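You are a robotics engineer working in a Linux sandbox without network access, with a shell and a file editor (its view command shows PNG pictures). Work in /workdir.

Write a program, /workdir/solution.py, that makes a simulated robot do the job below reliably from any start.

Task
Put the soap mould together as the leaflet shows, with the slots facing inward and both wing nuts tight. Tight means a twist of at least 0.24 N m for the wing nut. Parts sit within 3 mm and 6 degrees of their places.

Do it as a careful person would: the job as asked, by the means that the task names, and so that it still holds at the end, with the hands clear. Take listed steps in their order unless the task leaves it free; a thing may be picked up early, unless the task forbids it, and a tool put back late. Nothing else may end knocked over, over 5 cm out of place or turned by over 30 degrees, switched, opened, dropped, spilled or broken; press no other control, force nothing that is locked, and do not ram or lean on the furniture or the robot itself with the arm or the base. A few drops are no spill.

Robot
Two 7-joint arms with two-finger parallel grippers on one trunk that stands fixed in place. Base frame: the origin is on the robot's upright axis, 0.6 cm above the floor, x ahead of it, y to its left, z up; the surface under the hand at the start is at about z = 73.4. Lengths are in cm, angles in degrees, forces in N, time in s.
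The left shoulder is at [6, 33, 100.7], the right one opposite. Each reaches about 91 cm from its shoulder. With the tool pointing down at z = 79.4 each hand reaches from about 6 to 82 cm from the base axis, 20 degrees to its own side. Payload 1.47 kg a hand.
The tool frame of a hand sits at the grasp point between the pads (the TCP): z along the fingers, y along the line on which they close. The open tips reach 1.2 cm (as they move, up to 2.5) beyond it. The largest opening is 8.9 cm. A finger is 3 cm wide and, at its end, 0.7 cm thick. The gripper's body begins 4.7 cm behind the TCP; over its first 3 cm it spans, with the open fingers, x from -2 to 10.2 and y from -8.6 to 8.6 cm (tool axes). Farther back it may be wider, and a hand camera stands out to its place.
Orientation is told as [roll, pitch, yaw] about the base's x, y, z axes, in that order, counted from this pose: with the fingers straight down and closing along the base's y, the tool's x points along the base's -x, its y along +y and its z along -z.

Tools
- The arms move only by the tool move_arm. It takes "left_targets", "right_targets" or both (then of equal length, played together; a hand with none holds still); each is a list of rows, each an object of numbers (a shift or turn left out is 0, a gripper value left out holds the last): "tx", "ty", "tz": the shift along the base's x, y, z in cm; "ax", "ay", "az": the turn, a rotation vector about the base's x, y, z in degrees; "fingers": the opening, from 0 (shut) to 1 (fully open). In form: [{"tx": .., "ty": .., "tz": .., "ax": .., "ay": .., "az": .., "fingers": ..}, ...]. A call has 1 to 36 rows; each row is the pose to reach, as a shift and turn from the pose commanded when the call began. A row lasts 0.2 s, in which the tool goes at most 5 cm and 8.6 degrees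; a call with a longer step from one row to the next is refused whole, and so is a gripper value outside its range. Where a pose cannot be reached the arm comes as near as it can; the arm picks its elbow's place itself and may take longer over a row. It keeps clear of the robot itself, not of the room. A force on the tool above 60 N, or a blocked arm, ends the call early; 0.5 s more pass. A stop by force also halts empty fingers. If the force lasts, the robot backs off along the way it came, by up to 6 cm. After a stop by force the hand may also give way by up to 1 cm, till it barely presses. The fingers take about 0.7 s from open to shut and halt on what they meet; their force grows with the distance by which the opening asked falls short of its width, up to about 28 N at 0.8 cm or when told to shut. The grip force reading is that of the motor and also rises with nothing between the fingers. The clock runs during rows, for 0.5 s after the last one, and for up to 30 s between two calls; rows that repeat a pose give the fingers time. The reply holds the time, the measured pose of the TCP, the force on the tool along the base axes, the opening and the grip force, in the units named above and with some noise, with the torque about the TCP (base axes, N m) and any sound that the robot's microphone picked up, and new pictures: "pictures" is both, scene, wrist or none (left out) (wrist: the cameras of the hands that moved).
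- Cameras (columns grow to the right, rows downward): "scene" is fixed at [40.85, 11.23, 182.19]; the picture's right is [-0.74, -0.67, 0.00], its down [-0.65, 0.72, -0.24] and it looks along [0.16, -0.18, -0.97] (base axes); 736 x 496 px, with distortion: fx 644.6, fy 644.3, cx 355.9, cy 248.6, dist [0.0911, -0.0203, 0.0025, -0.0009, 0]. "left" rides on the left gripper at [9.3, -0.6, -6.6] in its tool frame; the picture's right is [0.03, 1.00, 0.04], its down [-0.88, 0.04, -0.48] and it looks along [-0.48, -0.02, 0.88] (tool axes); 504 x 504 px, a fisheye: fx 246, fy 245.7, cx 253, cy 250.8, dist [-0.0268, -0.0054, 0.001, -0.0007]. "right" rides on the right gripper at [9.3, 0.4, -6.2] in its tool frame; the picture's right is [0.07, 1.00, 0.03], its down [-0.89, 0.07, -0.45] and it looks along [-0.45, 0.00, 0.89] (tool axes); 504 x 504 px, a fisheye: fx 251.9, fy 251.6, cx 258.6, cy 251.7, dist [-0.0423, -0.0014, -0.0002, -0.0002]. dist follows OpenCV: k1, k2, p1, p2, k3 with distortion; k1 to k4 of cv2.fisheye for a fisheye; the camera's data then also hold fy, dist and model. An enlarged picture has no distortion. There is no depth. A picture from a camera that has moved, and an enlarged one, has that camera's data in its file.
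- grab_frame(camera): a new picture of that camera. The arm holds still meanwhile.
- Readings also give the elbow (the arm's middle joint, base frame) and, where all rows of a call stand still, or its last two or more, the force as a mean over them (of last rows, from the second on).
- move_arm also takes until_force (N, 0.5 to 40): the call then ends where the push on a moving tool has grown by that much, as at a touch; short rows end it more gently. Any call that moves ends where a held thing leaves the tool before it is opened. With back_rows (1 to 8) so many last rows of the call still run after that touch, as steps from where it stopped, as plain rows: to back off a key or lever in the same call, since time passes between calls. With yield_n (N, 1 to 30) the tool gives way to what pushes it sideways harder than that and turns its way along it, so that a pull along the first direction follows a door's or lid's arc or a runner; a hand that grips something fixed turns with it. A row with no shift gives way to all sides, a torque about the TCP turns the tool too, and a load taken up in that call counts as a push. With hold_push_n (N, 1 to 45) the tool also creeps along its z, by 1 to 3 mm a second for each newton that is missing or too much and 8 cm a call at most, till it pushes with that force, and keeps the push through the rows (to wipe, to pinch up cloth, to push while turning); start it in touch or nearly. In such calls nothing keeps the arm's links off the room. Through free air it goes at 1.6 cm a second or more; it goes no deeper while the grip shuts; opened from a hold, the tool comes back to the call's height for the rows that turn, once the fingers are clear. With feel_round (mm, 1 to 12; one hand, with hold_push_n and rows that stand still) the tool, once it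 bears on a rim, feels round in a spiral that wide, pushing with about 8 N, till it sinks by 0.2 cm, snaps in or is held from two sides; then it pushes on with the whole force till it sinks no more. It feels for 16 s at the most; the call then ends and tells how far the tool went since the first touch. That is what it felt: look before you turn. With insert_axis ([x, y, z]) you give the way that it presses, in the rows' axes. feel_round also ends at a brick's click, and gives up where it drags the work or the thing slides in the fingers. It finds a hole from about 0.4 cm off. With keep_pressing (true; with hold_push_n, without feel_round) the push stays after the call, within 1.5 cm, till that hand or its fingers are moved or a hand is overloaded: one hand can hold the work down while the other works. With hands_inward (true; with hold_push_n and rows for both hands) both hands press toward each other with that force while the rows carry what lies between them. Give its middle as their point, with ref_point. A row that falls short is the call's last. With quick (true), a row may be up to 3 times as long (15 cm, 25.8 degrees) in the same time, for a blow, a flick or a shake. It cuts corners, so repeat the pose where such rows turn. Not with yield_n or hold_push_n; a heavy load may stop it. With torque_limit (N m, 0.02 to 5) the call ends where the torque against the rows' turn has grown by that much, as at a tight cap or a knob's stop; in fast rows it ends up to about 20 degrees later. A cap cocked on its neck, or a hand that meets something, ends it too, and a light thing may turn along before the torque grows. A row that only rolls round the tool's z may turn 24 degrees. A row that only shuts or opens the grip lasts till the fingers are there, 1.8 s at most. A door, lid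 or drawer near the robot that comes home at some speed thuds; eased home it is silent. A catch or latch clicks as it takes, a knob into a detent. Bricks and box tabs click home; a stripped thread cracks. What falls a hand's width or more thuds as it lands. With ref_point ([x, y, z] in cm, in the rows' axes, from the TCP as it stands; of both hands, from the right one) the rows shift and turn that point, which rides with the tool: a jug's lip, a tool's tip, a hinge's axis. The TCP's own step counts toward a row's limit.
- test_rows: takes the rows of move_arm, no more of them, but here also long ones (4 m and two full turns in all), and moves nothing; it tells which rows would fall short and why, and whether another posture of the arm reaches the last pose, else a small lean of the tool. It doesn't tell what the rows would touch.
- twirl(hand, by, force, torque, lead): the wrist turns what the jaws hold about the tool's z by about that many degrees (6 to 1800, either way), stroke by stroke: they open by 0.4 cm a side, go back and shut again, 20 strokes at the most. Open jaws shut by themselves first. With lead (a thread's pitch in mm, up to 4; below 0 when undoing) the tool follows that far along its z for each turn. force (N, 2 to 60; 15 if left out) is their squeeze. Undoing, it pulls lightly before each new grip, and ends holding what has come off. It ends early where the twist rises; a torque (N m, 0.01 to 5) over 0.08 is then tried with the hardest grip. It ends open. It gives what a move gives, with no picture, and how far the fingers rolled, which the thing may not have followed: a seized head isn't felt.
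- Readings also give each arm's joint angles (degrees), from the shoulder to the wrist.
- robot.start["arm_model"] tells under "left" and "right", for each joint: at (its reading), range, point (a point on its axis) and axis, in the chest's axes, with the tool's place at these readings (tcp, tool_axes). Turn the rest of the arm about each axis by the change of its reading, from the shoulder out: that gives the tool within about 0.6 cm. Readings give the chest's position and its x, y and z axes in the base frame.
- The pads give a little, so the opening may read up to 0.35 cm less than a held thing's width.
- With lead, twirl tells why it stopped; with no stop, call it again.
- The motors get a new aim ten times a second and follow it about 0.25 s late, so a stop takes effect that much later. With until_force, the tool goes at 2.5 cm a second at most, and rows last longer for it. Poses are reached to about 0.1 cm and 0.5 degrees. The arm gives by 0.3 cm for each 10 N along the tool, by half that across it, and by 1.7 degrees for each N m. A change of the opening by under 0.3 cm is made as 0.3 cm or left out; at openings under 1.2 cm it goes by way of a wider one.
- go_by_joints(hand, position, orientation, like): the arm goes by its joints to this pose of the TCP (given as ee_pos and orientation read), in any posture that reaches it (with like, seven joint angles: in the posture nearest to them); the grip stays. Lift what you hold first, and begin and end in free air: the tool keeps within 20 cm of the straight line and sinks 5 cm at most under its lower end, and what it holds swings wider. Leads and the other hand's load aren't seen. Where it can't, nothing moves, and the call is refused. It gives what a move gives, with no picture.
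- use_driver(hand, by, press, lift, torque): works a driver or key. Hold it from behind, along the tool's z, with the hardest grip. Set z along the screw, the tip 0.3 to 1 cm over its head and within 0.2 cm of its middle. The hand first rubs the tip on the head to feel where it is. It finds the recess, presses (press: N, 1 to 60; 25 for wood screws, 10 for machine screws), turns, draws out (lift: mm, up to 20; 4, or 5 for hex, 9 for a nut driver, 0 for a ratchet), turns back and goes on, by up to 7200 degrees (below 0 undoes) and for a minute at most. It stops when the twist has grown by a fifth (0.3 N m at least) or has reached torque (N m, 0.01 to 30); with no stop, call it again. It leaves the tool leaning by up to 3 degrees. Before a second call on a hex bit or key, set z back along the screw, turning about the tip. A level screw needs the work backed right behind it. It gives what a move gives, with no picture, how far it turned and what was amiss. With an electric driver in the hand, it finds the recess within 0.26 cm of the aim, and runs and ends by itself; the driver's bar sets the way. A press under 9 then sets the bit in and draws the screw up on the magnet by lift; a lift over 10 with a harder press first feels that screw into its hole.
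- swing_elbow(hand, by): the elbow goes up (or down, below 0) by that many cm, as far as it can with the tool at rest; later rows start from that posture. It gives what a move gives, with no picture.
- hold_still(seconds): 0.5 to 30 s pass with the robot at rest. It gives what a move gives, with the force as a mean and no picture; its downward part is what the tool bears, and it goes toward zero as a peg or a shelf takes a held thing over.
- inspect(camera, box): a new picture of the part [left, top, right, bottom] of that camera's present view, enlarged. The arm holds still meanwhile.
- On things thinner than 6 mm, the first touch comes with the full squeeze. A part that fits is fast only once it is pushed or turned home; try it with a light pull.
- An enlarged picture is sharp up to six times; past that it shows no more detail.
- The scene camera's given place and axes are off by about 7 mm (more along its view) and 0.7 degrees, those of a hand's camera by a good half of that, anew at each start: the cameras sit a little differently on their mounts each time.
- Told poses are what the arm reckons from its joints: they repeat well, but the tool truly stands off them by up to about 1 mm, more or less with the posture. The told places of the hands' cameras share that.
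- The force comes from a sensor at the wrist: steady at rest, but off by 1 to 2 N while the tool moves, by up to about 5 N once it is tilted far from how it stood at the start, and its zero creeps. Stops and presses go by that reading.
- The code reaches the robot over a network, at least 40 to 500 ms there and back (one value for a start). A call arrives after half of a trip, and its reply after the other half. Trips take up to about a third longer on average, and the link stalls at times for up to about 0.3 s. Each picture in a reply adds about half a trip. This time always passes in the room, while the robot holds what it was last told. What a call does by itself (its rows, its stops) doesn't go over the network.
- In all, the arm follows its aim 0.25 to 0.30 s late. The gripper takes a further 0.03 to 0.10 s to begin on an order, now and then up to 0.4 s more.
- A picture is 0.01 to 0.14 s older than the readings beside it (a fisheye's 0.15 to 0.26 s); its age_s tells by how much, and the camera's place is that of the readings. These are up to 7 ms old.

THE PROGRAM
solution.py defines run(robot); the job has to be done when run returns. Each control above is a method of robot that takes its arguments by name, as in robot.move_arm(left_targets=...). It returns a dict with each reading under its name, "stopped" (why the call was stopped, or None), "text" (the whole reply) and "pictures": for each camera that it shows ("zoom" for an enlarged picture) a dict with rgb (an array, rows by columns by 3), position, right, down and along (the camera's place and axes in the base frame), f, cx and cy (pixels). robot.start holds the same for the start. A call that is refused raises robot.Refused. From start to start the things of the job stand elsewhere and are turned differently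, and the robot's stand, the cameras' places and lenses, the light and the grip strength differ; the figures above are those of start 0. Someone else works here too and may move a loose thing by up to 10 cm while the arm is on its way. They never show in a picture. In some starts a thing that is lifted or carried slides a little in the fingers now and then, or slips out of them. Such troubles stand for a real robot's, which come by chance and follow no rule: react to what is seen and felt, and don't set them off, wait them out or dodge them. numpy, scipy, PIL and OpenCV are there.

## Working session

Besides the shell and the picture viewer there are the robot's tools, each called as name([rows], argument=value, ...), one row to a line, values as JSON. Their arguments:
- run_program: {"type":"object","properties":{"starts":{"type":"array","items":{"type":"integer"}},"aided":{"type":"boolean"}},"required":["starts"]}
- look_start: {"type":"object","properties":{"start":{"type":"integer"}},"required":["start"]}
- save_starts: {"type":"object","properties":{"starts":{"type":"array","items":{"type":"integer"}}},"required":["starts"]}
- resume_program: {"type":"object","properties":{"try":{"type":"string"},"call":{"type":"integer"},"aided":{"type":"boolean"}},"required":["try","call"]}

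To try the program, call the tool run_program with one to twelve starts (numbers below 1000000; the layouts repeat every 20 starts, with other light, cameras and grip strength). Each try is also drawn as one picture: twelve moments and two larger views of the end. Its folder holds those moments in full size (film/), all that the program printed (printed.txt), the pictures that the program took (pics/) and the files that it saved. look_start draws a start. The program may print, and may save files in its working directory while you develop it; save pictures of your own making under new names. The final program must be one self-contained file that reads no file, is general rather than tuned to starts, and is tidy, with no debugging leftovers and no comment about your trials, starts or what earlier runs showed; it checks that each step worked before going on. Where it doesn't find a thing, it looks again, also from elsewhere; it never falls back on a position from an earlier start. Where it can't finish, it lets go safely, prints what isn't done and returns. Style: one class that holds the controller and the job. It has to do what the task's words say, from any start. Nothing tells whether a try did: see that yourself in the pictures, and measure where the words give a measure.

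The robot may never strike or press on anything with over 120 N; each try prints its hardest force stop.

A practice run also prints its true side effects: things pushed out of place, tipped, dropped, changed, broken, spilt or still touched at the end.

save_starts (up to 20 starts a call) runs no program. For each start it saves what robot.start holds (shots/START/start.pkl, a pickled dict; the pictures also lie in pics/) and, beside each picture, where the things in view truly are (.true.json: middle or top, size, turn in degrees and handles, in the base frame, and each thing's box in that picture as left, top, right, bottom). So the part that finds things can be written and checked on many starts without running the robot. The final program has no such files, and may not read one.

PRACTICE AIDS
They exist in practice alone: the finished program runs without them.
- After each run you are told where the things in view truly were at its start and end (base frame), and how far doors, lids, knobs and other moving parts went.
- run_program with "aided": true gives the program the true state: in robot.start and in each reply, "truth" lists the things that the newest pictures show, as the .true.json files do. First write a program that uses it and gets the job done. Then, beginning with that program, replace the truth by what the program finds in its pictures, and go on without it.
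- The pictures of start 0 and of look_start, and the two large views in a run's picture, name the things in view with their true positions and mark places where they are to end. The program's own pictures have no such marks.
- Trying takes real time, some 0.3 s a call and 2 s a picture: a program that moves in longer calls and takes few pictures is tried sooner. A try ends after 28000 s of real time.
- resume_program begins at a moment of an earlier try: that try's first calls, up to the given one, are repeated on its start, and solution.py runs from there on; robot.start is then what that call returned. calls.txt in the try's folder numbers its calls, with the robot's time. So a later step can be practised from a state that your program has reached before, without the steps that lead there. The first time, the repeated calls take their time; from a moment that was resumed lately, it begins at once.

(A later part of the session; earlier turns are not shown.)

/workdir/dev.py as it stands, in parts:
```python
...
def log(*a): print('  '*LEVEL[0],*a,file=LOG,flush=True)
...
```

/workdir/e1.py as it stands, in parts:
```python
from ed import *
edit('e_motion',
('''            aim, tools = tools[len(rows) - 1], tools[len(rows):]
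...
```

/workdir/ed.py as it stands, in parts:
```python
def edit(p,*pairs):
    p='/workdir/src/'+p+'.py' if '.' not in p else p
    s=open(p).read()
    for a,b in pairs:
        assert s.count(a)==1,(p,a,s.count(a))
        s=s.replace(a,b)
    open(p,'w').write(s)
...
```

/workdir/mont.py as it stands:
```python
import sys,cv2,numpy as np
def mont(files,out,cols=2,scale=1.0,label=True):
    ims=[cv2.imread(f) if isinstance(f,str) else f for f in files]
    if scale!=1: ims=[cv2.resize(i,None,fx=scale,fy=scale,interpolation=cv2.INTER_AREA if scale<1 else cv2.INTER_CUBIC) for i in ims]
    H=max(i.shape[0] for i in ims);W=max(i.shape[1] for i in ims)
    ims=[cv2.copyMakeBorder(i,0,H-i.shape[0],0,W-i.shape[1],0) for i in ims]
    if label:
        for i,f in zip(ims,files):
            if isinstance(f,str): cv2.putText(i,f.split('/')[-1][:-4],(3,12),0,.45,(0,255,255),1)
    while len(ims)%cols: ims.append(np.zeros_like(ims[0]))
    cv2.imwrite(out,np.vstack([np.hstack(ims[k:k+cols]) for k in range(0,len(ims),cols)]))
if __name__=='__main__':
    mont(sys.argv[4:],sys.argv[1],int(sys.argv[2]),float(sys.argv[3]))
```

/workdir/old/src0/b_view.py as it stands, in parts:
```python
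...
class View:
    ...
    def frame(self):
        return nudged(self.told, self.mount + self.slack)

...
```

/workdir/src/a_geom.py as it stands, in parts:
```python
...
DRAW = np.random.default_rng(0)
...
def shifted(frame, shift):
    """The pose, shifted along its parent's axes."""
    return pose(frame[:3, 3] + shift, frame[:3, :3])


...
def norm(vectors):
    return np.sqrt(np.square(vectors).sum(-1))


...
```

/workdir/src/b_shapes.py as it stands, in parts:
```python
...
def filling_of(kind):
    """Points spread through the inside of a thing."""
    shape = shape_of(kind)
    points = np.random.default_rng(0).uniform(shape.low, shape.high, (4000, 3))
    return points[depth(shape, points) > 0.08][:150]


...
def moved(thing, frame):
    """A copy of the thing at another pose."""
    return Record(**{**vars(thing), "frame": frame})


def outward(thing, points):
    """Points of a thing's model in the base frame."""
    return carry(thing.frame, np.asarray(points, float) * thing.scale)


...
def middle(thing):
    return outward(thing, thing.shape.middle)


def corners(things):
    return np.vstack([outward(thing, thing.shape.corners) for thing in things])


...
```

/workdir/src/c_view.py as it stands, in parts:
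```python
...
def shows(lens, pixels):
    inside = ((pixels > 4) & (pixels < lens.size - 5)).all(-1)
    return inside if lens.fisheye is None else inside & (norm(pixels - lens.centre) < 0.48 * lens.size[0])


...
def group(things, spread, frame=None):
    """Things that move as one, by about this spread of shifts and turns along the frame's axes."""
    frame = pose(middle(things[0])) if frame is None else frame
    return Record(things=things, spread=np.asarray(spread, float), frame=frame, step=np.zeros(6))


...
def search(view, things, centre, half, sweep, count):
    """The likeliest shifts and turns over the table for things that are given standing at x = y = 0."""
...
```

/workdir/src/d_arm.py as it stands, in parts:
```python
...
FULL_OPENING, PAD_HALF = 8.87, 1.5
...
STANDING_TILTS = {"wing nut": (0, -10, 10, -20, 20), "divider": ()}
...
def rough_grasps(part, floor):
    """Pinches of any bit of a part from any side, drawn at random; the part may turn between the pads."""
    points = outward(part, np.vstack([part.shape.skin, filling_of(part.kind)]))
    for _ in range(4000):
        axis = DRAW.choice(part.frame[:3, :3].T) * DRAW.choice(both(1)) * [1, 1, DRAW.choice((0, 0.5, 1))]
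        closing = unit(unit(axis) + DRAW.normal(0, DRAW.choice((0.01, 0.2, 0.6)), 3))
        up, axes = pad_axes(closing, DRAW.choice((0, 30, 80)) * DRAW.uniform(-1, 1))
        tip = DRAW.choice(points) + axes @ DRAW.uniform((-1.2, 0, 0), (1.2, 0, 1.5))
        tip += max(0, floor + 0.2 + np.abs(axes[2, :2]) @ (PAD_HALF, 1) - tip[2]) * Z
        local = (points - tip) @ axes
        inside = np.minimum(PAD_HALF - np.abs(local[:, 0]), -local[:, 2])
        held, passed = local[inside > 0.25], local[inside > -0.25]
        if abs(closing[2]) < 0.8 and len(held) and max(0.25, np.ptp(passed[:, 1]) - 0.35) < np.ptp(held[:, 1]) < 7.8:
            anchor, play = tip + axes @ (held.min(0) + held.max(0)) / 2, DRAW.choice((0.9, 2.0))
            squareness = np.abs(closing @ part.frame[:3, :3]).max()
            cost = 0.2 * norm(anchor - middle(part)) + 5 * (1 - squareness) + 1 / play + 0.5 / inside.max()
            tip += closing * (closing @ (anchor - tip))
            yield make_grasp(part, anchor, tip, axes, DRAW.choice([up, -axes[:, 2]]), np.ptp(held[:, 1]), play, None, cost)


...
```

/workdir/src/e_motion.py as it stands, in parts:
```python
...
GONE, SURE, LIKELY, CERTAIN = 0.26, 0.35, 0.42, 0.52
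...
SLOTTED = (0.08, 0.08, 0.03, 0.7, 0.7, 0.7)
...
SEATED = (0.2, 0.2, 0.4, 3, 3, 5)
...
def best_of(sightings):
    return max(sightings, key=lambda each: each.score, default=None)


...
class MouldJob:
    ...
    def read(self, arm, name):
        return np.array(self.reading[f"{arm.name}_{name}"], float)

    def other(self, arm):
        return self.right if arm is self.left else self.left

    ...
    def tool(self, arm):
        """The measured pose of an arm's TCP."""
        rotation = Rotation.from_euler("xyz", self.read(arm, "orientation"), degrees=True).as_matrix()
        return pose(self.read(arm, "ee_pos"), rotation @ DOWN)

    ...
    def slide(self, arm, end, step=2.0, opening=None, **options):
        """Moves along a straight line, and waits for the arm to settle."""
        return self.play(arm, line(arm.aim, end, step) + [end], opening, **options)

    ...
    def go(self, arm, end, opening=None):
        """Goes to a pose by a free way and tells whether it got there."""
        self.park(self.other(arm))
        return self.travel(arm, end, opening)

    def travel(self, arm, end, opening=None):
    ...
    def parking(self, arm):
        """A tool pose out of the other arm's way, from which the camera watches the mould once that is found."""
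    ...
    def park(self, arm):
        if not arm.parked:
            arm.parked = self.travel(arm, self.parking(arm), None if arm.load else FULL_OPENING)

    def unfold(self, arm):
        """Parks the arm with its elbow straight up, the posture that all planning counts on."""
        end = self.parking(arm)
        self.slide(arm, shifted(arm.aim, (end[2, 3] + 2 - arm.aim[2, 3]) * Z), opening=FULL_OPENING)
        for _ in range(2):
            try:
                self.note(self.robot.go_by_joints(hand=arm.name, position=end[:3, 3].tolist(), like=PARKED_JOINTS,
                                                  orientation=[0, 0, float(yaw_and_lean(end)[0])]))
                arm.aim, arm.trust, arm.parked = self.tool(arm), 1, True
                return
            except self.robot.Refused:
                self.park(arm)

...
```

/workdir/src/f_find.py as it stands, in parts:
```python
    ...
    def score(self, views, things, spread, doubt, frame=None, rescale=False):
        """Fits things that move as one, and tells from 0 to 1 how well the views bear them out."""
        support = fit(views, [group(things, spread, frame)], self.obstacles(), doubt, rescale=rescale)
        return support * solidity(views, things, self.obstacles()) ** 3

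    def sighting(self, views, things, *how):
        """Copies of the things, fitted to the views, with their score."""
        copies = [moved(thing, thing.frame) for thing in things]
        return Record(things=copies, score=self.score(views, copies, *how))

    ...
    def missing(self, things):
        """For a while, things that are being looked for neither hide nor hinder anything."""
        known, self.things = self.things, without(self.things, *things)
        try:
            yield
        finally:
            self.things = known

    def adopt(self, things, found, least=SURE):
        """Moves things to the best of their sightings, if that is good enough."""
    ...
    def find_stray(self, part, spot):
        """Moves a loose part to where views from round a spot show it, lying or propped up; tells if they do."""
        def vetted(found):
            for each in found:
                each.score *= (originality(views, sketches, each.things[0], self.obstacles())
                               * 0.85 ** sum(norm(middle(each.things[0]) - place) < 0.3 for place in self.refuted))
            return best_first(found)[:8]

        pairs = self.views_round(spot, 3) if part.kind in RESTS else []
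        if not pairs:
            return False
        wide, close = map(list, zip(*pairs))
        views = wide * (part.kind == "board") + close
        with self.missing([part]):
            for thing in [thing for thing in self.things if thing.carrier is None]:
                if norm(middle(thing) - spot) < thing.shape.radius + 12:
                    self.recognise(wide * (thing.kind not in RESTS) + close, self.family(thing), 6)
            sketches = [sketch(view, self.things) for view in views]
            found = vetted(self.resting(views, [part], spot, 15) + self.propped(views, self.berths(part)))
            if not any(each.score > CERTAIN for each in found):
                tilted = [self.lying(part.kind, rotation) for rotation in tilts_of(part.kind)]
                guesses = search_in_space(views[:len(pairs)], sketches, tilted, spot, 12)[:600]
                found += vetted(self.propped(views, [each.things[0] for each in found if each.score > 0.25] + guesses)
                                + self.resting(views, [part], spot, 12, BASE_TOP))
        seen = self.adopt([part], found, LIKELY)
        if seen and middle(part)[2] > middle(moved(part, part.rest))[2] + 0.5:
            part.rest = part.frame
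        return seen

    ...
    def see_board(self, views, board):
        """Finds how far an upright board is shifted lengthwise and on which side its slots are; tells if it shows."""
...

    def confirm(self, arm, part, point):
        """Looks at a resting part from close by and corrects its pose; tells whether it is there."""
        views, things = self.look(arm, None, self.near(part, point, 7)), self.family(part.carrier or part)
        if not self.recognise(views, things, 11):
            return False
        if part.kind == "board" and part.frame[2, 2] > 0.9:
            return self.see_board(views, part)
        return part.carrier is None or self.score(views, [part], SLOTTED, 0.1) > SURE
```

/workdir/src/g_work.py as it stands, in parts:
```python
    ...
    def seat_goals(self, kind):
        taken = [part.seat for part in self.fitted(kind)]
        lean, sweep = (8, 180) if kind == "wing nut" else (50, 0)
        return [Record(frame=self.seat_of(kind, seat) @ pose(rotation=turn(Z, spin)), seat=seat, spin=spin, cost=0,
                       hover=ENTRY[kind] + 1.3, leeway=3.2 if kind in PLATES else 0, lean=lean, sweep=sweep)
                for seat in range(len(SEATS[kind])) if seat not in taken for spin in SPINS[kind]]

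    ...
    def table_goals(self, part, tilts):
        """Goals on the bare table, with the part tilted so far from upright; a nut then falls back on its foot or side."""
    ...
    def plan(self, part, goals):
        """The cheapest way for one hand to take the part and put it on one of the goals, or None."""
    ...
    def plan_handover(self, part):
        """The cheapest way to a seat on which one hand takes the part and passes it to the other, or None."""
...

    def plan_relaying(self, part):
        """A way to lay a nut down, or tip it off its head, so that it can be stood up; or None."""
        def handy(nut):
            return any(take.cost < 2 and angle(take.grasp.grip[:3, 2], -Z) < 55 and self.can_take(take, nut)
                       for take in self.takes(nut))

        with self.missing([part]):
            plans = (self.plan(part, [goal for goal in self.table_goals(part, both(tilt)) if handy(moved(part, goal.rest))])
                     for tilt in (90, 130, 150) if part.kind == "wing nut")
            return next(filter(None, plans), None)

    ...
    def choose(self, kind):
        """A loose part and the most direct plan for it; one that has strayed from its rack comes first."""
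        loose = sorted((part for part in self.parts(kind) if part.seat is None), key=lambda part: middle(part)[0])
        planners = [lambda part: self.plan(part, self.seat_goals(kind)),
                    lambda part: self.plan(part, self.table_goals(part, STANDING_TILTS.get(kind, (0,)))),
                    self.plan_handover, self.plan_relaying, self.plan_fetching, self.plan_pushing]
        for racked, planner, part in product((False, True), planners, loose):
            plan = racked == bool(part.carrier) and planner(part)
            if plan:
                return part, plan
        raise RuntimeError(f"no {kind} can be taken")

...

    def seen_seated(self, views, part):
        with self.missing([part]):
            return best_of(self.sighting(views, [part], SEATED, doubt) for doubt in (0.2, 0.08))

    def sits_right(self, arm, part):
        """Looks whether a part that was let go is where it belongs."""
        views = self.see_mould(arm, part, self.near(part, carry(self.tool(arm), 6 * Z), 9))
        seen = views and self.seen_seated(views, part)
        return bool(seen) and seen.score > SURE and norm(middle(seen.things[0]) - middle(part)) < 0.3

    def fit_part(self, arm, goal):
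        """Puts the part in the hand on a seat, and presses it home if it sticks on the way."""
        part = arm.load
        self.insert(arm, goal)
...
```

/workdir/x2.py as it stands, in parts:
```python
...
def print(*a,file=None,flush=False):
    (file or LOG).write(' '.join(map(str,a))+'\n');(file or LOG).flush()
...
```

```bash
cd /workdir && cat rl.sh && ./rl.sh 031_start74 88 150 260
```

```text
#!/bin/bash
# rl.sh run from to [width]: raw log lines, condensed
sed -n "$2,$3p" /workdir/runs/$1/log.txt | grep -vE '^ *(confirm|line_up\(|sits_right\(|pick|find_again|find_stray|recover|insert\(|put_down\(|hand_over\(|[a-z ]*: (it|the) )|saw v[0-9]+ (board|plate) rack 1 |as much as was asked' | sed -E 's/ +/ /g; s/\[ /[/g; s/ \]/]/g; s/; the commanded pose.*//; s/([ [-])0\./\1./g; s/ cpu=[0-9]*//; s/^ //' | cut -c1-${4:-200}
DROP end board 13 14
MISHAP it slipped out of the fingers
saw v61 base 3 .67/1 moved [.05 . -.12] [-.1 -. -.1] TRUE [-.04 -.04 .13]
saw v61 plate rack 5 .66/1 moved [.04 -.01 -.02] [. -. .2] TRUE [-.02 .01 -.03]
saw v61 end board 1 .69/15 moved [.54 -2.49 -6.39] [-81.4 -39.3 15.9] TRUE [-.05 .02 .04]
choose -> [end board<[63.13 13.72 78.96][-89.9 -15.7 105.1]> plan(right w0 pt[. -2.15 4.35] at<[58.31 11.31 82.78][29.3 -56.5 -10.]> to<[55.93 -9.26 81.1][. 29.9 -20.9]> seat 0 cost 6.43)] 
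saw v63 end board 1 .63/1 moved [.15 -.01 .15] [.8 -1.9 .1] TRUE [.1 . -.03]
set_fingers -> 1 
saw v66 base 3 .66/1 moved [.01 -.04 -.11] [-.1 -. .1] TRUE [-.07 -.04 .12]
saw v67 end board 1 .57/2 moved [-.07 .03 -.18] [-1.4 -.5 .2] TRUE [-.04 .04 .07]
saw v70 base 3 .67/1 moved [.01 -.01 -.11] [-.1 -. -.] TRUE [-.07 -.04 .12]
saw v71 end board 1 .55/2 moved [.02 -.01 -.01] [-.2 -.2 -.1] TRUE [-.05 .03 .06]
saw v74 base 3 .66/1 moved [. -.01 -.11] [-.1 -.1 .] TRUE [-.07 -.04 .12]
saw v75 end board 1 .49/22 moved [-.04 .01 .] [.2 .3 -.] TRUE [-.05 .04 .07]
saw v78 base 3 .67/1 moved [. -.01 -.11] [-.1 -. -.] TRUE [-.07 -.04 .12]
saw v79 end board 1 .52/2 moved [.04 -.01 .] [-.2 -.5 -.2] TRUE [-.04 .02 .06]
saw v82 base 3 .66/1 moved [.01 -.01 -.11] [-.1 -.1 .] TRUE [-.07 -.04 .12]
saw v83 end board 1 .46/22 moved [-.03 .02 -.01] [.2 .3 -.1] TRUE [-.06 .04 .07]
saw v86 base 3 .66/1 moved [. -.01 -.11] [-.1 -. -.] TRUE [-.07 -.04 .12]
saw v87 end board 1 .53/22 moved [.04 -. .01] [.1 -.3 -.3] TRUE [-.04 .02 .06]
MISHAP it does not line up with its seat
play short <[56. -46. 79.76][29. -56.3 -7.7]> at <[55.99 -45.97 80.67][29.1 -56.2 -7.7]> [-.1 -.5 .2] [-65.4 46.5 23.6 127.5 -79.6 -42.6 -156.3]
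set_fingers -> 3.48 
! 258 None right hand out of reach, approached as far as the arm can: row 30 (row 30: joint 5, 7 at its end (1 is at the shoulder); short by .1 cm and 7.0 degrees)
play short <[57.81 -41.79 99.77][. -12. -67.]> at <[57.02 -43.74 99.78][-18.8 22.8 152.5]> [-.2 -.2 -.2] [-45.6 19.2 32.3 90.5 -174. -47.8 -176.5]
! 260 None right hand out of reach, approached as far as the arm can: row 4 (row 4: joint 5, 7 at its end (1 is at the shoulder); short by .7 cm and 5.0 degrees)
play short <[53.3 -43.3 99.78][. 5. 168.]> at <[56.44 -43.4 99.86][-14.9 20.4 154.9]> [.1 -.4 -.2] [-37.8 19.7 25.5 87.6 -176.2 -52.2 -174.6]
! 268 None right hand out of reach, approached as far as the arm can: row 11 (row 11: joint 5, 6 at its end (1 is at the shoulder); short by .4 cm and 6.0 degrees)
play short <[58.11 -43.36 99.77][. -5. 98.]> at <[57.69 -43.82 99.71][-1.3 -5.5 86.9]> [-.4 -.4 -.6] [-10.9 54.2 -14.7 31.6 -162.4 -95.2 -104.9]
! 270 None right hand out of reach, approached as far as the arm can: row 4 (row 4: joint 5, 6 at its end (1 is at the shoulder); short by .1 cm and 3.0 degrees)
play short <[58.31 -44.94 99.77][. -5. -122.]> at <[57.71 -43.84 99.7][-1.8 -4.5 95.7]> [-.3 -.1 -.1] [-10.9 55. -14. 30. -163.7 -95.8 -113.]
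! 272 None right hand out of reach, approached as far as the arm can: row 13 (row 13: joint 5, 7 at its end (1 is at the shoulder); short by .1 cm and 3.0 degrees)
play short <[50.97 -39.09 99.77][. -25. -32.]> at <[55.82 -42.45 99.81][-1.9 6.7 161.6]> [-.2 -.6 -.4] [-6.5 33.1 -8.7 65.3 -173.7 -75.1 -176.5]
saw v89 yoke 1 .73/1 moved [-.01 .05 .01] [-. . .2] TRUE [-.04 -.01 -.05]
saw v89 yoke 1 .68/1 moved [-.08 .04 .01] [.1 -. .6] TRUE [.02 .02 -.06]
saw v89 end board 1 .70/8 moved [-3.2 1.71 .15] [-.1 1.4 -73.7] TRUE [.02 -.02 -.06]
choose -> [end board<[61.54 -45.87 74.26][-26.9 -90. 43.8]> plan(right w1 pt[. -. 4.] at<[57.24 -47.17 76.39][. 50. -163.1]> to<[51.52 -9.84 80.3][-.1 -40. 69.2]> seat 0 cost 6.33)] 
! 273 None right hand out of reach, approached as far as the arm can: row 3 (row 3: joint 5, 7 at its end (1 is at the shoulder); short by .6 cm and 5.0 degrees)
play short <[57.24 -47.17 99.81][. 50. -163.1]> at <[55.89 -42.32 99.79][-2.6 7.3 161.4]> [-.4 -.3 -.4] [-7. 32.1 -8. 66.8 -173.6 -73.9 -176.5]
MISHAP the hand did not get to it
```

```bash
cd /workdir && cat dev.py && cat x2.py && cat x4.py
```

```text
# ======== development hooks
import pickle,time,traceback,functools
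np.set_printoptions(precision=2,suppress=True,linewidth=200)
LOG=open('log.txt','w');DUMP=dict(views=[],events=[]);LEVEL=[0]
def log(*a): print('  '*LEVEL[0],*a,file=LOG,flush=True)
def eul(F): return Rotation.from_matrix(F[:3,:3]).as_euler('xyz',degrees=True)
def brief(x):
    if isinstance(x,np.ndarray): return f"<{x[:3,3]}{eul(x).round(1)}>" if x.shape==(4,4) else (str(x) if x.size<8 else '..')
    if isinstance(x,(float,np.floating)): return f"{x:.3g}"
    if isinstance(x,Record):
        d=x.__dict__
        if 'shoulder' in d: return x.name
        if 'kind' in d: return x.kind+brief(x.frame)
        if 'tones' in d: return f"v{x.n}"
        if 'takes' in d: return 'plan('+' ~ '.join(f"{t.arm.name} w{t.grasp.way} pt{t.grasp.point} at{brief(t.grasp.tool@pose(rotation=DOWN))}" for t in x.takes)+(f" to{brief(x.goal.frame@inverse(x.takes[-1].grasp.grip)@pose(rotation=DOWN))} seat {x.goal.seat} cost {x.cost:.2f})" if x.goal else ')')
        return '_'
    if isinstance(x,(list,tuple)): return '['+' '.join(map(brief,x[:4]))+(' ..' if len(x)>4 else '')+']'
    return str(x)
_mv=make_view
def make_view(picture,stance):
    v=_mv(picture,stance); v.n=len(DUMP['views'])
    DUMP['views'].append(dict(lens=v.lens.__dict__,told=camera_pose(picture),sid=len(DUMP['views']) if not hasattr(stance,'sid') else stance.sid,blinds=[(b.kind,b.frame) for b in stance.blinds],png=cv2.imencode('.jpg',np.asarray(picture['rgb'])[...,::-1],[cv2.IMWRITE_JPEG_QUALITY,97,cv2.IMWRITE_JPEG_SAMPLING_FACTOR,cv2.IMWRITE_JPEG_SAMPLING_FACTOR_444])[1],hand='left' if stance.mount is JOB.left.mount else 'right'))
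    stance.sid=DUMP['views'][-1]['sid']; return v
def snap(): return [(t.kind,t.frame.copy(),t.scale,t.seat) for t in JOB.things]
def save_state(job):
    d={k:v for k,v in job.__dict__.items() if k not in('robot','survey')}
    d['reading']={k:v for k,v in d['reading'].items() if k not in('pictures','truth')}
    pickle.dump(d,open(f'state_{CALLS[0]}.pkl','wb'))
def trace(name,after=None,args=True):
    f=getattr(MouldJob,name,None)
    if f is None: return
    def g(self,*a,**k):
        if args: log(f"{name}({', '.join(map(brief,a))}) t={self.reading['t']:.0f} call={CALLS[0]} cpu={time.process_time():.0f}")
        n=len(DUMP['views']);before=snap();LEVEL[0]+=1
        try: r=f(self,*a,**k)
        except Mishap as e:
            if not hasattr(e,'told'): e.told=log('MISHAP',e)
            raise
        except Exception as e:
            if not hasattr(e,'told'): e.told=log(traceback.format_exc())
            raise
        finally:
            LEVEL[0]-=1
            DUMP['events'].append(dict(name=name,views=(n,len(DUMP['views'])),before=before,after=snap(),mounts={x.name:x.mount.copy() for x in self.arms},table=self.table))
            if name=='find_stray': DUMP['events'][-1].update(arg=[t is a[0] for t in self.things].index(True),spot=a[1])
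        if r is not None or after or not args: log(f"{name} -> {brief(r)}",after(self,r,*a) if after else '')
        if LEVEL[0]==0: save_state(self)
        return r
    setattr(MouldJob,name,g)
CALLS=[0];LASTFIT=[0]
_fit=fit
def fit(views,groups,*a,**k):
    r=_fit(views,groups,*a,**k);LASTFIT[0]=(f'{r:.2f}',groups[0].step);return r
_note=MouldJob.note
def note(self,reply):
    CALLS[0]+=1
    if isinstance(reply.get('truth'),list) and reply.get('pictures'): TRUTH[:]=reply['truth']+(TRUTH if 'zoom' in reply['pictures'] else [])
    extra=[l for l in reply.get('text','').split('\n') if l and not l.startswith(('t:','left_','right_','chest','picture','Picture')) and '.png' not in l and 'joints allow' not in l and l!='taken' and 'of its own' not in l and not l.endswith('can: row 1')]
    if reply.get('stopped') or extra: log('!',CALLS[0],reply.get('stopped'),' | '.join(extra)[:300])
    return _note(self,reply)
MouldJob.note=note
_adopt=MouldJob.adopt
def adopt(self,things,found,*a):
    F=things[0].frame;r=_adopt(self,things,found,*a);d=inverse(F)@things[0].frame
    log('saw' if r else 'NOT SEEN',f"v{len(DUMP['views'])-1}",things[0].kind,len(things),f'{max([e.score for e in found]+[0]):.2f}/{len(found)}'+(f" flip {max([0]+[e.score for e in found if e.things[0].frame[:3,1]@things[0].frame[:3,1]<0]):.2f}" if things[0].kind=='board' else '')+' moved',d[:3,3],rotvec(d[:3,:3]).round(1),true_off(self,things[0]))
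    return r
MouldJob.adopt=adopt
def true_off(self,thing):
    T=[t for t in TRUTH if 'centre' in t]
    if not T: return ''
    c=corners([thing]);t=min(T,key=lambda t:norm(t['centre']-middle(thing)));return f"TRUE {t['centre']-middle(thing)}"
TRUTH=[]
_sighting=MouldJob.sighting
def sighting(self,views,things,spread,*a):
    r=_sighting(self,views,things,spread,*a)
    if spread==SEATED: d=inverse(things[0].frame)@r.things[0].frame;log('seated?',brief(views),f'{r.score:.2f}',middle(r.things[0])-middle(things[0]),rotvec(d[:3,:3]).round(1),true_off(self,things[0]))
    return r
MouldJob.sighting=sighting
_nudge=MouldJob.nudge
def nudge(self,arm,d):
    _nudge(self,arm,d);log(f'nudge {d:.0f} j7 {self.wrist(arm):.0f} twist {self.twist(arm):.3f} other {self.twist(self.other(arm)):.3f}',self.read(arm,'force'),self.read(self.other(arm),'force'))
MouldJob.nudge=nudge
_play=MouldJob.play
def play(self,arm,tools,*a,**k):
    r=_play(self,arm,tools,*a,**k)
    if not r: log('play short',brief(tools[-1]@pose(rotation=DOWN)),'at',brief(self.tool(arm)@pose(rotation=DOWN)),self.read(arm,'force'),self.read(arm,'joint angles'))
    return r
MouldJob.play=play
_look=MouldJob.look
def look(self,arm,*p):
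    r=_look(self,arm,*p)
    DUMP['views'][-1]['truth']=self.reading.get('truth');DUMP['views'][-1]['tool']=self.tool(arm)
    return r
MouldJob.look=look
trace('calibrate',lambda j,r:f"table {j.table:.2f} scale {j.scale:.4f} {j.left.mount} {j.right.mount} {brief(j.base)}")
trace('take_stock',lambda j,r:'\n'.join(brief(t) for t in j.obstacles()))
for n in ('place','pick','insert','put_down','line_up','confirm','run_down','tighten','find_again','hand_over','find_stray','reach_wings','fasten','sits_right','stand_down','recover','right_board','wiggle','push'): trace(n)
trace('feel_base',lambda j,r:brief(j.base));trace('find_base',lambda j,r:brief(j.base)+f' {j.base.scale:.3f}');trace('choose',args=False);trace('set_fingers',args=False);trace('adjust',args=False)
trace('lower',lambda j,r,arm,tool,entry,short,*a:f"entry {entry:.2f} short {short:.2f} F {j.read(arm,'force')} off {carry(inverse(tool),j.tool(arm)[:3,3])[:2]} {rotvec(tool[:3,:3].T@j.tool(arm)[:3,:3])}",False)
_fasten=MouldJob.fasten
def fasten(self):
    _fasten(self)
    if 'RECHECK' in globals(): log('tighten check');self.nudge(self.left,3);self.nudge(self.left,-1);log('tighten check')
MouldJob.fasten=fasten;RECHECK=1
def run(robot):
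    global JOB
    if 'RESUME' in globals():
        JOB=MouldJob.__new__(MouldJob); JOB.__dict__.update(pickle.load(open(f'/workdir/runs/{RESUME[0]}/state_{RESUME[1]}.pkl','rb')))
        JOB.robot=robot; JOB.survey=[]; JOB.reading={**JOB.reading,**robot.start}; CALLS[0]=RESUME[1]; MouldJob.take_stock=lambda j:None
    else: JOB=MouldJob(robot)
    try:
        if 'EXPERIMENT' in globals(): EXPERIMENT(JOB)
        else: JOB.run()
    except Exception:
        log(traceback.format_exc()); print(traceback.format_exc()[-120:])
    finally:
        DUMP['blue']={a.name:a.blue for a in JOB.arms};DUMP['final']=snap(); pickle.dump(DUMP,open('dump.pkl','wb'))
# practice only: lets parts fall at random points of their carries
_travel=MouldJob.travel
def travel(self,arm,end,opening=None):
    part=arm.load
    if part and getattr(part,'drops',0)<DROPS.get(part.kind,0) and norm(middle(part)-middle(self.base))>8 and (np.abs(inward(self.base,(end@arm.grip)[:3,3]))[:2]<(16,5)).all() and gap(arm.aim,end)[0]>6:
        way=self.route(arm,arm.aim,end,self.opening(arm),self.obstacles(part)+self.body(self.other(arm)),self.held(arm))
        if way:
            part.drops=getattr(part,'drops',0)+1
            over=way[0]+way[1][::2];u=RNG.random();k=RNG.integers(1,4) if u<.25 else len(over)-RNG.integers(0,6) if u<.55 else RNG.integers(2,len(over));k=max(1,k);over=over+over[-1:]*4
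            if k>9: self.play(arm,over[:k-8])
            seg=over[k-8 if k>9 else 0:k+4];rows=rows_for(arm.aim,seg);seg=seg[:len(rows)]
            rows[max(0,len(rows)-5)]['fingers']=min(1,(arm.width+.6)/FULL_OPENING)
            self.note(self.robot.move_arm(**{arm.name+'_targets':rows}))
            self.note(self.robot.move_arm(**{arm.name+'_targets':[dict(fingers=0)]}))
            log('DROP',part.kind,k,len(over)-4);arm.aim,arm.trust,arm.parked=self.tool(arm),1,False
            self.check_grip(arm,seg)
    return _travel(self,arm,end,opening)
MouldJob.travel=travel
def print(*a,file=None,flush=False):
    (file or LOG).write(' '.join(map(str,a))+'\n');(file or LOG).flush()
def EXPERIMENT(j):
    global RNG,DROPS
    RNG=np.random.default_rng(int(abs(j.reading['pictures']['left']['position'][0])*1e4)+SALT)
    DROPS={'board':int(RNG.random()<PBOARD),'end board':1,'divider':1,'yoke':1,'wing nut':1}
    j.take_stock()
    for kind in SEATS:
        for _ in SEATS[kind]:
            if not j.seat_goals(kind): break
            try: j.place(kind)
            except (RuntimeError,j.robot.Refused) as e:
                log('GAVE UP',kind,repr(e));j.stand_down();j.note(j.robot.grab_frame(camera='scene'))
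                if kind=='board' or 'in sight' not in str(e) or kind=='yoke': return
                lost=[p for p in j.parts(kind) if p.seat is None and getattr(p,'drops',0)]
                j.things=without(j.things,*lost)
                if 'in sight' not in str(e): j.screens+=lost
    if len(j.family(j.base))==12: j.fasten()
    j.stand_down()
SALT,PBOARD=2,0.3
def EXPERIMENT(j):
    j.refuted=[];j.things+=j.screens[2:];j.screens=j.screens[:2]
    lost=[p for p in j.things if p.seat is None and getattr(p,'drops',0)]
    if lost[0].kind=='wing nut': lost[0].frame[:3,3]=(51.7,-8.6,80)
    j.find_again(lost[0]);j.place(lost[0].kind);j.stand_down()
RESUME=('027_start45',1129)
```

```bash
cd /workdir && cat lib.py | head -60; grep -h "^ *choose ->" runs/02[0-9]_*/log.txt runs/031_*/log.txt | python3 -c "
import sys,re,collections
d=collections.defaultdict(list)
for l in sys.stdin:
    m=re.search(r'\[([a-z ]+)<.*plan\((.*)seat (\w+) cost ([0-9.]+)',l)
    if m: d[(m.group(1),'hand' if '~' in m.group(2) else 'table' if m.group(3)=='None' else 'seat')].append(float(m.group(4)))
import numpy as np
for k,v in sorted(d.items()): print(k,len(v),np.percentile(v,[10,50,75,90,97,100]).round(1))
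"
```

```text
import pickle,sys,time,json,glob,os
for f in ('a_geom','b_shapes','c_view','d_arm'): exec(compile(open(f'/workdir/src/{f}.py').read(),f'/workdir/src/{f}.py','exec'))
from mont import mont
np.set_printoptions(precision=3,suppress=True,linewidth=170)
def unpack(L,mounts):
    st={};out=[]
    for d in L:
        if d['sid'] not in st: st[d['sid']]=make_stance(d['told'],Record(mount=mounts[d['hand']],blue=BLUE[d['hand']]),[make_thing(k,f) for k,f in d['blinds']])
        bgr=cv2.imdecode(d['png'],1); v=Record(lens=Record(**d['lens']),stance=st[d['sid']],bgr=bgr,hand=d['hand'])
        v.tones=np.log(cv2.GaussianBlur(bgr[...,::-1].astype(np.float32),(0,0),0.7)+25); out.append(v)
    return out
def overlay(view,things,z=1,sp=5,scenery=None):
    im=cv2.resize(view.bgr.copy(),None,fx=z,fy=z,interpolation=cv2.INTER_CUBIC)
    for b in things:
        p=edges_of(b.kind).points[outline(view,b,scenery or things,sp)]
        for u in project(view.lens,eye_of(view.stance),outward(b,p)):
            x,y=np.round((u+.5)*z-.5).astype(int); im[y,x]=(0,255,0)
    return im
exec(compile(''.join(open(f).read() for f in sorted(glob.glob('/workdir/src/[e-y]_*.py'))),'cls','exec'))
def truth(s):
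    T=[]
    for f in sum([glob.glob(f'/workdir/shots/{s%20+k}/pics/*.true.json') for k in (0,20,40,60,80)],[]):
        for t in json.load(open(f))['things']:
            if not any(t['name']==u['name'] and t['centre']==u['centre'] for u in T): T.append(t)
    return T
def load(run):
    D=pickle.load(open(run+'/data.pkl','rb'));M=dict(left=np.zeros(6),right=np.zeros(6))
    return [Record(spot=s,views=unpack(L,M)) for s,L in D['survey']],unpack(D['cal'],M),M
def euler(F): return Rotation.from_matrix(F[:3,:3]).as_euler('xyz',degrees=True)
def things_of(snap):
    out=[]
    for k,F,s,seat in snap:
        t=make_thing(k,F,s);t.seat=seat;out.append(t)
    return out
def dump(run):
    run=run if '/' in str(run) else sorted(glob.glob(f'/workdir/runs/{run}*'))[-1]
    D=pickle.load(open(run+'/dump.pkl','rb'))
    if 'blue' in D: BLUE.update(D['blue']);return D
    for k,h in enumerate(('left','right')):
        M=[from_above(v,np.arange(32,72),np.arange(-50,50),73.4) for v in views_of(D,range(8*k,8*k+8,2))]
        BLUE[h]=np.percentile(np.vstack([blueness(t[s]) for t,s in M]),65,axis=0)
    return D
BLUE=dict(left=np.zeros(2),right=np.zeros(2))
def event_of(D,n):
    return min((e for e in D['events'] if e['views'][0]<=n<e['views'][1]),key=lambda e:e['views'][1]-e['views'][0])
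def views_of(D,ns,mounts=None):
    mounts=mounts or {k:v.copy() for k,v in D['events'][-1]['mounts'].items()}
    return unpack([D['views'][n] for n in ns],mounts)

def survey_job(run):
    """A job as it stood after calibrate, from a run's dump."""
    D=dump(run);e=next(e for e in D['events'] if e['name']=='calibrate')
    j=MouldJob.__new__(MouldJob);j.things=things_of(e['after']);j.base=j.things[0];j.table=e['table'];j.scale=j.base.scale
    V=views_of(D,range(e['views'][0]),{k:v.copy() for k,v in e['mounts'].items()})
    spots=[(x,y*s) for s in (1,-1) for x,y in SURVEY_SPOTS]
    j.survey=[Record(spot=s,views=V[2*k:2*k+2]) for k,s in enumerate(spots)]
    j.chart_table();return j,D
('board', 'hand') 16 [0.8 0.8 0.8 0.9 1.  1. ]
('board', 'seat') 151 [0.  0.3 0.6 1.1 3.2 4.1]
('divider', 'hand') 80 [0.6 0.8 0.9 1.3 5.  6.9]
('divider', 'seat') 206 [0.  0.  0.1 0.2 0.8 6.7]
('end board', 'hand') 17 [1.3 1.8 1.8 2.2 2.9 3.4]
('end board', 'seat') 160 [0.9 0.9 1.  5.5 6.3 6.7]
('end board', 'table') 4 [3.  4.3 4.4 4.7 4.8 4.8]
('wing nut', 'seat') 132 [0.  0.  0.1 0.2 0.4 0.8]
('wing nut', 'table') 224 [  3.3   3.5   4.8  41.8  43.  117. ]
('yoke', 'hand') 26 [0.3 0.8 1.1 1.8 2.1 2.4]
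('yoke', 'seat') 186 [0.  0.1 0.2 0.3 1.5 5.3]
```

```bash
cd /workdir && cat > t14.py <<'E'
import glob,re,collections
res=collections.defaultdict(collections.Counter)
for f in sorted(glob.glob('runs/0[23][0-9]_*/log.txt')):
    L=open(f).read().split('\n')
    idx=[i for i,l in enumerate(L) if re.match(r' *choose ->',l)]
    for a,b in zip(idx,idx[1:]+[len(L)]):
        m=re.search(r'\[([a-z ]+)<.*plan\((.*)seat (\w+) cost ([0-9.]+)',L[a])
        if m: key=(m.group(1),'hand' if '~' in m.group(2) else 'table' if m.group(3)=='None' else 'seat','hi' if float(m.group(4))>4 else 'lo')
        else:
            m=re.search(r'\[([a-z ]+)<.*plan\((\w+ w\w+)?',L[a]); key=(m.group(1),'push' if not m.group(2) else 'rough' if 'None' in m.group(2) else 'fetch','')
        out='ok'
        for l in L[a:b]:
            if 'DROP' in l: out='DROP';break
            if 'MISHAP' in l: out=l.strip()[7:];break
        res[key][out]+=1
for k,v in sorted(res.items()): print(k,dict(v))
E
python3 t14.py
```

```text
Traceback (most recent call last):
  File "/workdir/t14.py", line 10, in <module>
    m=re.search(r'\[([a-z ]+)<.*plan\((\w+ w\w+)?',L[a]); key=(m.group(1),'push' if not m.group(2) else 'rough' if 'None' in m.group(2) else 'fetch','')
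                                                               ^^^^^^^
AttributeError: 'NoneType' object has no attribute 'group'
```

```bash
cd /workdir && sed -i "s/            m=re.search(r'\\\\\[(\[a-z \]+)<.\*plan\\\\((\\\\w+ w\\\\w+)?',L\[a\]); key=/XX/" t14.py && python3 - <<'E'
s=open('/workdir/t14.py').read().split('\n')
for i,l in enumerate(s):
    if 'XX' in l or "'push' if" in l:
        s[i]="""            m=re.search(r'\\[([a-z ]+)<.*plan\\((\\w+ w\\w+)?',L[a])
            if not m: continue
            key=(m.group(1),'push' if not m.group(2) else 'rough' if 'None' in m.group(2) else 'fetch','')"""
open('/workdir/t14.py','w').write('\n'.join(s))
E
python3 t14.py
```

```text
('board', 'hand', 'lo') {'it is not where it was': 13, 'ok': 3}
('board', 'rough', '') {'it is not where it was': 1, 'ok': 1}
('board', 'seat', 'hi') {'ok': 1}
('board', 'seat', 'lo') {'ok': 104, 'it is not where it was': 16, 'it slipped out of the fingers': 5, 'DROP': 22, 'it does not go into its seat': 3}
('divider', 'fetch', '') {'the fingers missed it': 10, 'ok': 16}
('divider', 'hand', 'hi') {'the fingers missed it': 1, 'it slipped out of the fingers': 2}
('divider', 'hand', 'lo') {'it is not where it was': 2, 'the fingers missed it': 11, 'ok': 48, 'it slipped out of the fingers': 6, 'it does not go into its seat': 8, 'it sits badly in the fingers': 2}
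('divider', 'push', '') {'ok': 1}
('divider', 'rough', '') {'ok': 6}
('divider', 'seat', 'hi') {'it is not where it was': 1}
('divider', 'seat', 'lo') {'ok': 102, 'it slipped out of the fingers': 6, 'it is not where it was': 17, 'DROP': 74, 'it does not go into its seat': 6}
('end board', 'fetch', '') {'ok': 2, 'the fingers missed it': 1}
('end board', 'hand', 'lo') {'ok': 17}
('end board', 'push', '') {'ok': 2}
('end board', 'rough', '') {'ok': 9, 'the fingers missed it': 4, 'it is not where it was': 15}
('end board', 'seat', 'hi') {'ok': 7, 'it does not line up with its seat': 1, 'the hand did not get to it': 12}
('end board', 'seat', 'lo') {'ok': 86, 'it slipped out of the fingers': 1, 'DROP': 53}
('end board', 'table', 'hi') {'ok': 3}
('end board', 'table', 'lo') {'ok': 1}
('wing nut', 'fetch', '') {'ok': 46, 'the fingers missed it': 1, 'it is not where it was': 1}
('wing nut', 'push', '') {'ok': 1}
('wing nut', 'rough', '') {'ok': 7, 'it is not where it was': 6}
('wing nut', 'seat', 'lo') {'ok': 80, 'it slipped out of the fingers': 4, 'it twisted in the fingers': 2, 'DROP': 43, 'the fingers missed it': 4}
('wing nut', 'table', 'hi') {'ok': 53, 'the fingers missed it': 31, 'it is not where it was': 2, 'it slipped out of the fingers': 5}
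('wing nut', 'table', 'lo') {'ok': 101, 'it slipped out of the fingers': 4, 'it is not where it was': 26, 'it twisted in the fingers': 1, 'the fingers missed it': 1}
('yoke', 'hand', 'lo') {'ok': 24, 'the fingers missed it': 1, 'it is not where it was': 1}
('yoke', 'rough', '') {'ok': 2}
('yoke', 'seat', 'hi') {'DROP': 1, 'ok': 2}
('yoke', 'seat', 'lo') {'ok': 72, 'it does not go into its seat': 32, 'it is not where it was': 3, 'DROP': 44, 'the fingers missed it': 27, 'it slipped out of the fingers': 4, 'the hand did not get to it': 1}
```

```bash
cd /workdir && python3 - <<'E'
import glob,re,collections
c=collections.Counter();big=collections.Counter()
for f in sorted(glob.glob('runs/0[23][0-9]_*/log.txt')):
    for l in open(f):
        if 'play short' in l:
            j=[float(x) for x in l.rsplit('[',1)[1].strip().rstrip(']').split()]
            if j[5]<0:c[f]+=1
            elif abs(j[4])>100: big[f]+=1
print(c,big)
E
./rl.sh 031_start60 48 135 220 | head -60
```

```text
Counter({'runs/031_start74/log.txt': 78}) Counter()
! 121 None heard: thud
DROP board 17 28
MISHAP it slipped out of the fingers
saw v43 base 1 .68/1 moved [-.02 . -.11] [-. -.1 .1] TRUE [.03 .08 .08]
saw v43 board rack 2 .52/1 moved [.03 -.14 -.05] [. . .8] TRUE [.08 .02 -.]
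saw v43 board 1 .77/9 flip .42 moved [-1.35 8.55 -11.07] [-65.8 .8 1.6] TRUE [-.1 .01 .02]
choose -> [board<[59.42 -5.73 74.48][-65.7 1.5 -104.2]> plan(right wNone pt[8.42 -.21 6.06] at<[63.17 -15.95 78.52][29.1 -13.6 54.4]>)] 
NOT SEEN v45 board 1 .26/2 flip .00 moved [. . .] [. . .] TRUE [-.1 .01 .02]
MISHAP it is not where it was
saw v51 base 1 .66/1 moved [-. -.02 -.09] [-. . -.1] TRUE [.02 .08 .06]
saw v51 board rack 2 .55/1 moved [. -.02 -.07] [-.1 . -.2] TRUE [.05 .02 .02]
saw v51 board 1 .57/9 flip .53 moved [-.01 -.32 5.8] [-175.1 .3 -.1] TRUE [-.03 -.02 -.03]
choose -> [board<[64.41 -7.04 77.16][119.1 1.3 -104.2]> plan(right wNone pt[13.31 .07 .09] at<[61.47 -20.45 77.94][-35. . -145.1]>)] 
saw v53 board 1 .65/1 flip .00 moved [.03 .02 .14] [-.5 -.1 -.2] TRUE [.11 -.02 -.]
set_fingers -> 2.21 
! 178 stopped in row 13 (right hand): the held thing left the tool
saw v59 base 1 .64/1 moved [.07 .03 -.06] [-.1 -.4 -.1] TRUE [.05 .04 .03]
saw v59 yoke 1 .47/3 moved [-.13 3.74 -.03] [-.1 .1 5.2] TRUE [-. .03 -.02]
NOT SEEN v59 wing nut 1 .24/2 moved [. . .] [. . .] TRUE [-.85 .67 -.03]
saw v59 board 1 .73/10 flip .72 moved [-1.54 -4.16 1.71] [-15.1 -26.5 7.1] TRUE [.03 .02 .04]
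choose -> [board<[57.51 -33.04 76.25][101.7 3.9 -131.1]> plan(right w1 pt[-8.5 -. 2.95] at<[60.66 -24.55 77.81][11.7 . -131.9]> ~ left w0 pt[. . 4.7] at<[49.73 -4.88 80.75][-.1 . 74.8]> to<[49.73 -4.88 80.75][-.1 . 74.8]
saw v61 board 1 .75/1 flip .00 moved [.04 .07 .02] [.3 -.3 .1] TRUE [.07 .02 -.]
set_fingers -> 5.88 
saw v63 board 1 .68/4 flip .60 moved [-.05 .03 .05] [.5 -. .2] TRUE [-.02 .01 -.07]
saw v67 board 1 .65/4 flip .59 moved [.04 -.01 .] [.5 -.1 -.2] TRUE [.03 -.07 -.03]
set_fingers -> 1.2 
set_fingers -> 7.51 
saw v70 base 1 .82/1 moved [-.02 -.03 -.01] [-. -.1 .1] TRUE [.03 .08 -.02]
saw v71 board 1 .69/4 flip .27 moved [-.05 -.02 -.07] [. .2 .] TRUE [.02 -.05 -.04]
lower -> -.107 entry .80 short -.20 F [.5 .1 2.] off [-.04 .] [.1 .1 .11]
set_fingers -> 2 
saw v73 base 2 .66/1 moved [. .01 -.04] [-.1 -. .] TRUE [.06 .07 .01]
seated? [v72 v73 v74] .64 [-.01 .02 -.08] [-.1 -.2 -.] TRUE [-.03 .01 -.03]
seated? [v72 v73 v74] .64 [-.01 .02 -.08] [-.1 -.2 -.] TRUE [-.03 .01 -.03]
sits_right -> True 
place(board) t=602 call=249
choose -> [board<[72.02 -2.49 74.19][.1 -. -101.4]> plan(right w0 pt[4.5 . 4.7] at<[71.08 -7.13 80.38][-.1 -10. 78.6]> to<[57.38 -2.06 81.01][.1 -10. -105.1]> seat 0 cost 1.15)] 
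NOT SEEN v76 board rack 2 .03/2 moved [. . .] [. . .] TRUE [-16.35 -3.78 3.65]
MISHAP it is not where it was
NOT SEEN v78 board rack 2 .00/0 moved [. . .] [. . .] TRUE [-16.35 -3.78 3.65]
NOT SEEN v80 board rack 2 .00/0 moved [. . .] [. . .] TRUE [-16.35 -3.78 3.65]
NOT SEEN v82 board rack 2 .00/0 moved [. . .] [. . .] TRUE [-16.35 -3.78 3.65]
NOT SEEN v84 board rack 2 .00/0 moved [. . .] [. . .] TRUE [-16.35 -3.78 3.65]
NOT SEEN v86 board rack 2 .00/0 moved [. . .] [. . .] TRUE [-16.35 -3.78 3.65]
NOT SEEN v88 board rack 2 .00/0 moved [. . .] [. . .] TRUE [-16.35 -3.78 3.65]
NOT SEEN v90 board rack 2 .00/0 moved [. . .] [. . .] TRUE [-16.35 -3.78 3.65]
NOT SEEN v92 board rack 2 .00/0 moved [. . .] [. . .] TRUE [-16.35 -3.78 3.65]
NOT SEEN v94 board rack 2 .00/0 moved [. . .] [. . .] TRUE [-16.35 -3.78 3.65]
```

```bash
cd /workdir && cat ed.py && python3 - <<'E'
from ed import *
edit('f_find',
("""        if seen and middle(part)[2] > middle(moved(part, part.rest))[2] + 0.5:
""","""        if seen and np.abs(corners([part]) - corners([moved(part, part.rest)]))[:, 2].max() > 0.5:
"""),
("""        if part.kind == "board" and part.frame[2, 2] > 0.9:
            return self.see_board(views, part)
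        return part.carrier is None or self.score(views, [part], SLOTTED, 0.1) > SURE
""","""        if part.kind == "board" and part.frame[2, 2] > 0.9:
            seen = self.see_board(views, part)
        else:
            seen = part.carrier is None or self.see_plate(views, part)
        if not seen:
            part.carrier = None
        return seen
"""),
("""    def confirm(self, arm, part, point):
""","""    def seen_seated(self, views, part):
        \"\"\"The best sighting of a part about where a seat or a rack holds it.\"\"\"
        with self.missing([part]):
            return best_of(self.sighting(views, [part], SEATED, doubt) for doubt in (0.2, 0.08))

    def see_plate(self, views, plate):
        \"\"\"Finds how a plate stands or leans in its rack; tells if it shows.\"\"\"
        with self.missing([plate]):
            upright = self.sighting(views, [plate], SLOTTED, 0.1)
        return self.adopt([plate], [upright] if upright.score > CERTAIN else [upright, self.seen_seated(views, plate)])

    def confirm(self, arm, part, point):
"""))
edit('g_work',
("""    def seen_seated(self, views, part):
        with self.missing([part]):
            return best_of(self.sighting(views, [part], SEATED, doubt) for doubt in (0.2, 0.08))

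""",""),
("""    def plan_relaying(self, part):
""","""    def plan_fitting(self, part):
        \"\"\"A way to a seat, by one hand if that is easy and else by both; or None.\"\"\"
        direct = self.plan(part, self.seat_goals(part.kind))
        return direct if direct and direct.cost < 4 else self.plan_handover(part) or direct

    def plan_standing(self, part):
        \"\"\"A way to stand a part upright on the table, or None.\"\"\"
        return self.plan(part, self.table_goals(part, STANDING_TILTS.get(part.kind, (0,))))

    def plan_relaying(self, part):
"""),
("""        planners = [lambda part: self.plan(part, self.seat_goals(kind)),
                    lambda part: self.plan(part, self.table_goals(part, STANDING_TILTS.get(kind, (0,)))),
                    self.plan_handover, self.plan_relaying, self.plan_fetching, self.plan_pushing]
""","""        planners = (self.plan_fitting, self.plan_standing, self.plan_relaying, self.plan_fetching, self.plan_pushing)
"""))
edit('d_arm',
("""    points = outward(part, np.vstack([part.shape.skin, filling_of(part.kind)]))
    for _ in range(4000):
""","""    points = outward(part, np.vstack([part.shape.skin, filling_of(part.kind)]))
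    balanced = points[norm(points - middle(part)) < 6]
    for _ in range(4000):
"""),
("tip = DRAW.choice(points) + axes","tip = DRAW.choice(balanced) + axes"),
('"""Pinches of any bit of a part from any side,','"""Pinches of a part near its middle, from any side,'))
edit('e_motion',
("""        self.park(self.other(arm))
        return self.travel(arm, end, opening)
""","""        for each in self.arms:
            if self.read(each, "joint angles")[5] < 0:
                self.unfold(each)
        self.park(self.other(arm))
        return self.travel(arm, end, opening)
"""),
("""        \"\"\"Parks the arm with its elbow straight up, the posture that all planning counts on.\"\"\"
        end = self.parking(arm)
        self.slide(arm, shifted(arm.aim, (end[2, 3] + 2 - arm.aim[2, 3]) * Z), opening=FULL_OPENING)
""","""        \"\"\"Takes the arm aside with its elbow up and its wrist bent down, the posture that all planning counts on.\"\"\"
        end = self.parking(arm)
        self.slide(arm, shifted(arm.aim, (end[2, 3] + 2 - arm.aim[2, 3]) * Z))
"""),
("""                arm.aim, arm.trust, arm.parked = self.tool(arm), 1, True
                return
""","""                arm.aim, arm.trust, arm.parked = self.tool(arm), 1, self.base is None
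                return
"""))
E
grep -n "def moved" -A8 src/b_shapes.py; grep -n "def make_thing" -A8 src/b_shapes.py
```

```text
def edit(p,*pairs):
    p='/workdir/src/'+p+'.py' if '.' not in p else p
    s=open(p).read()
    for a,b in pairs:
        assert s.count(a)==1,(p,a,s.count(a))
        s=s.replace(a,b)
    open(p,'w').write(s)
def cut(p,a,b,new):
    p='/workdir/src/'+p+'.py' if '.' not in p else p
    s=open(p).read();i=s.index(a);j=s.index(b,i) if b else len(s)
    open(p,'w').write(s[:i]+new+s[j:])
164:def moved(thing, frame):
165-    """A copy of the thing at another pose."""
166-    return Record(**{**vars(thing), "frame": frame})
167-
168-
169-def outward(thing, points):
170-    """Points of a thing's model in the base frame."""
171-    return carry(thing.frame, np.asarray(points, float) * thing.scale)
172-
158:def make_thing(kind, frame, scale=1.0, shape=None):
159-    """A thing. At rest it has the tilt and height of the pose rest or, on a carrier, the pose home in its axes."""
160-    return Record(kind=kind, shape=shape or shape_of(kind), frame=frame, scale=scale, rest=frame,
161-                  carrier=None, home=None, seat=None)
162-
163-
164-def moved(thing, frame):
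165-    """A copy of the thing at another pose."""
166-    return Record(**{**vars(thing), "frame": frame})
```

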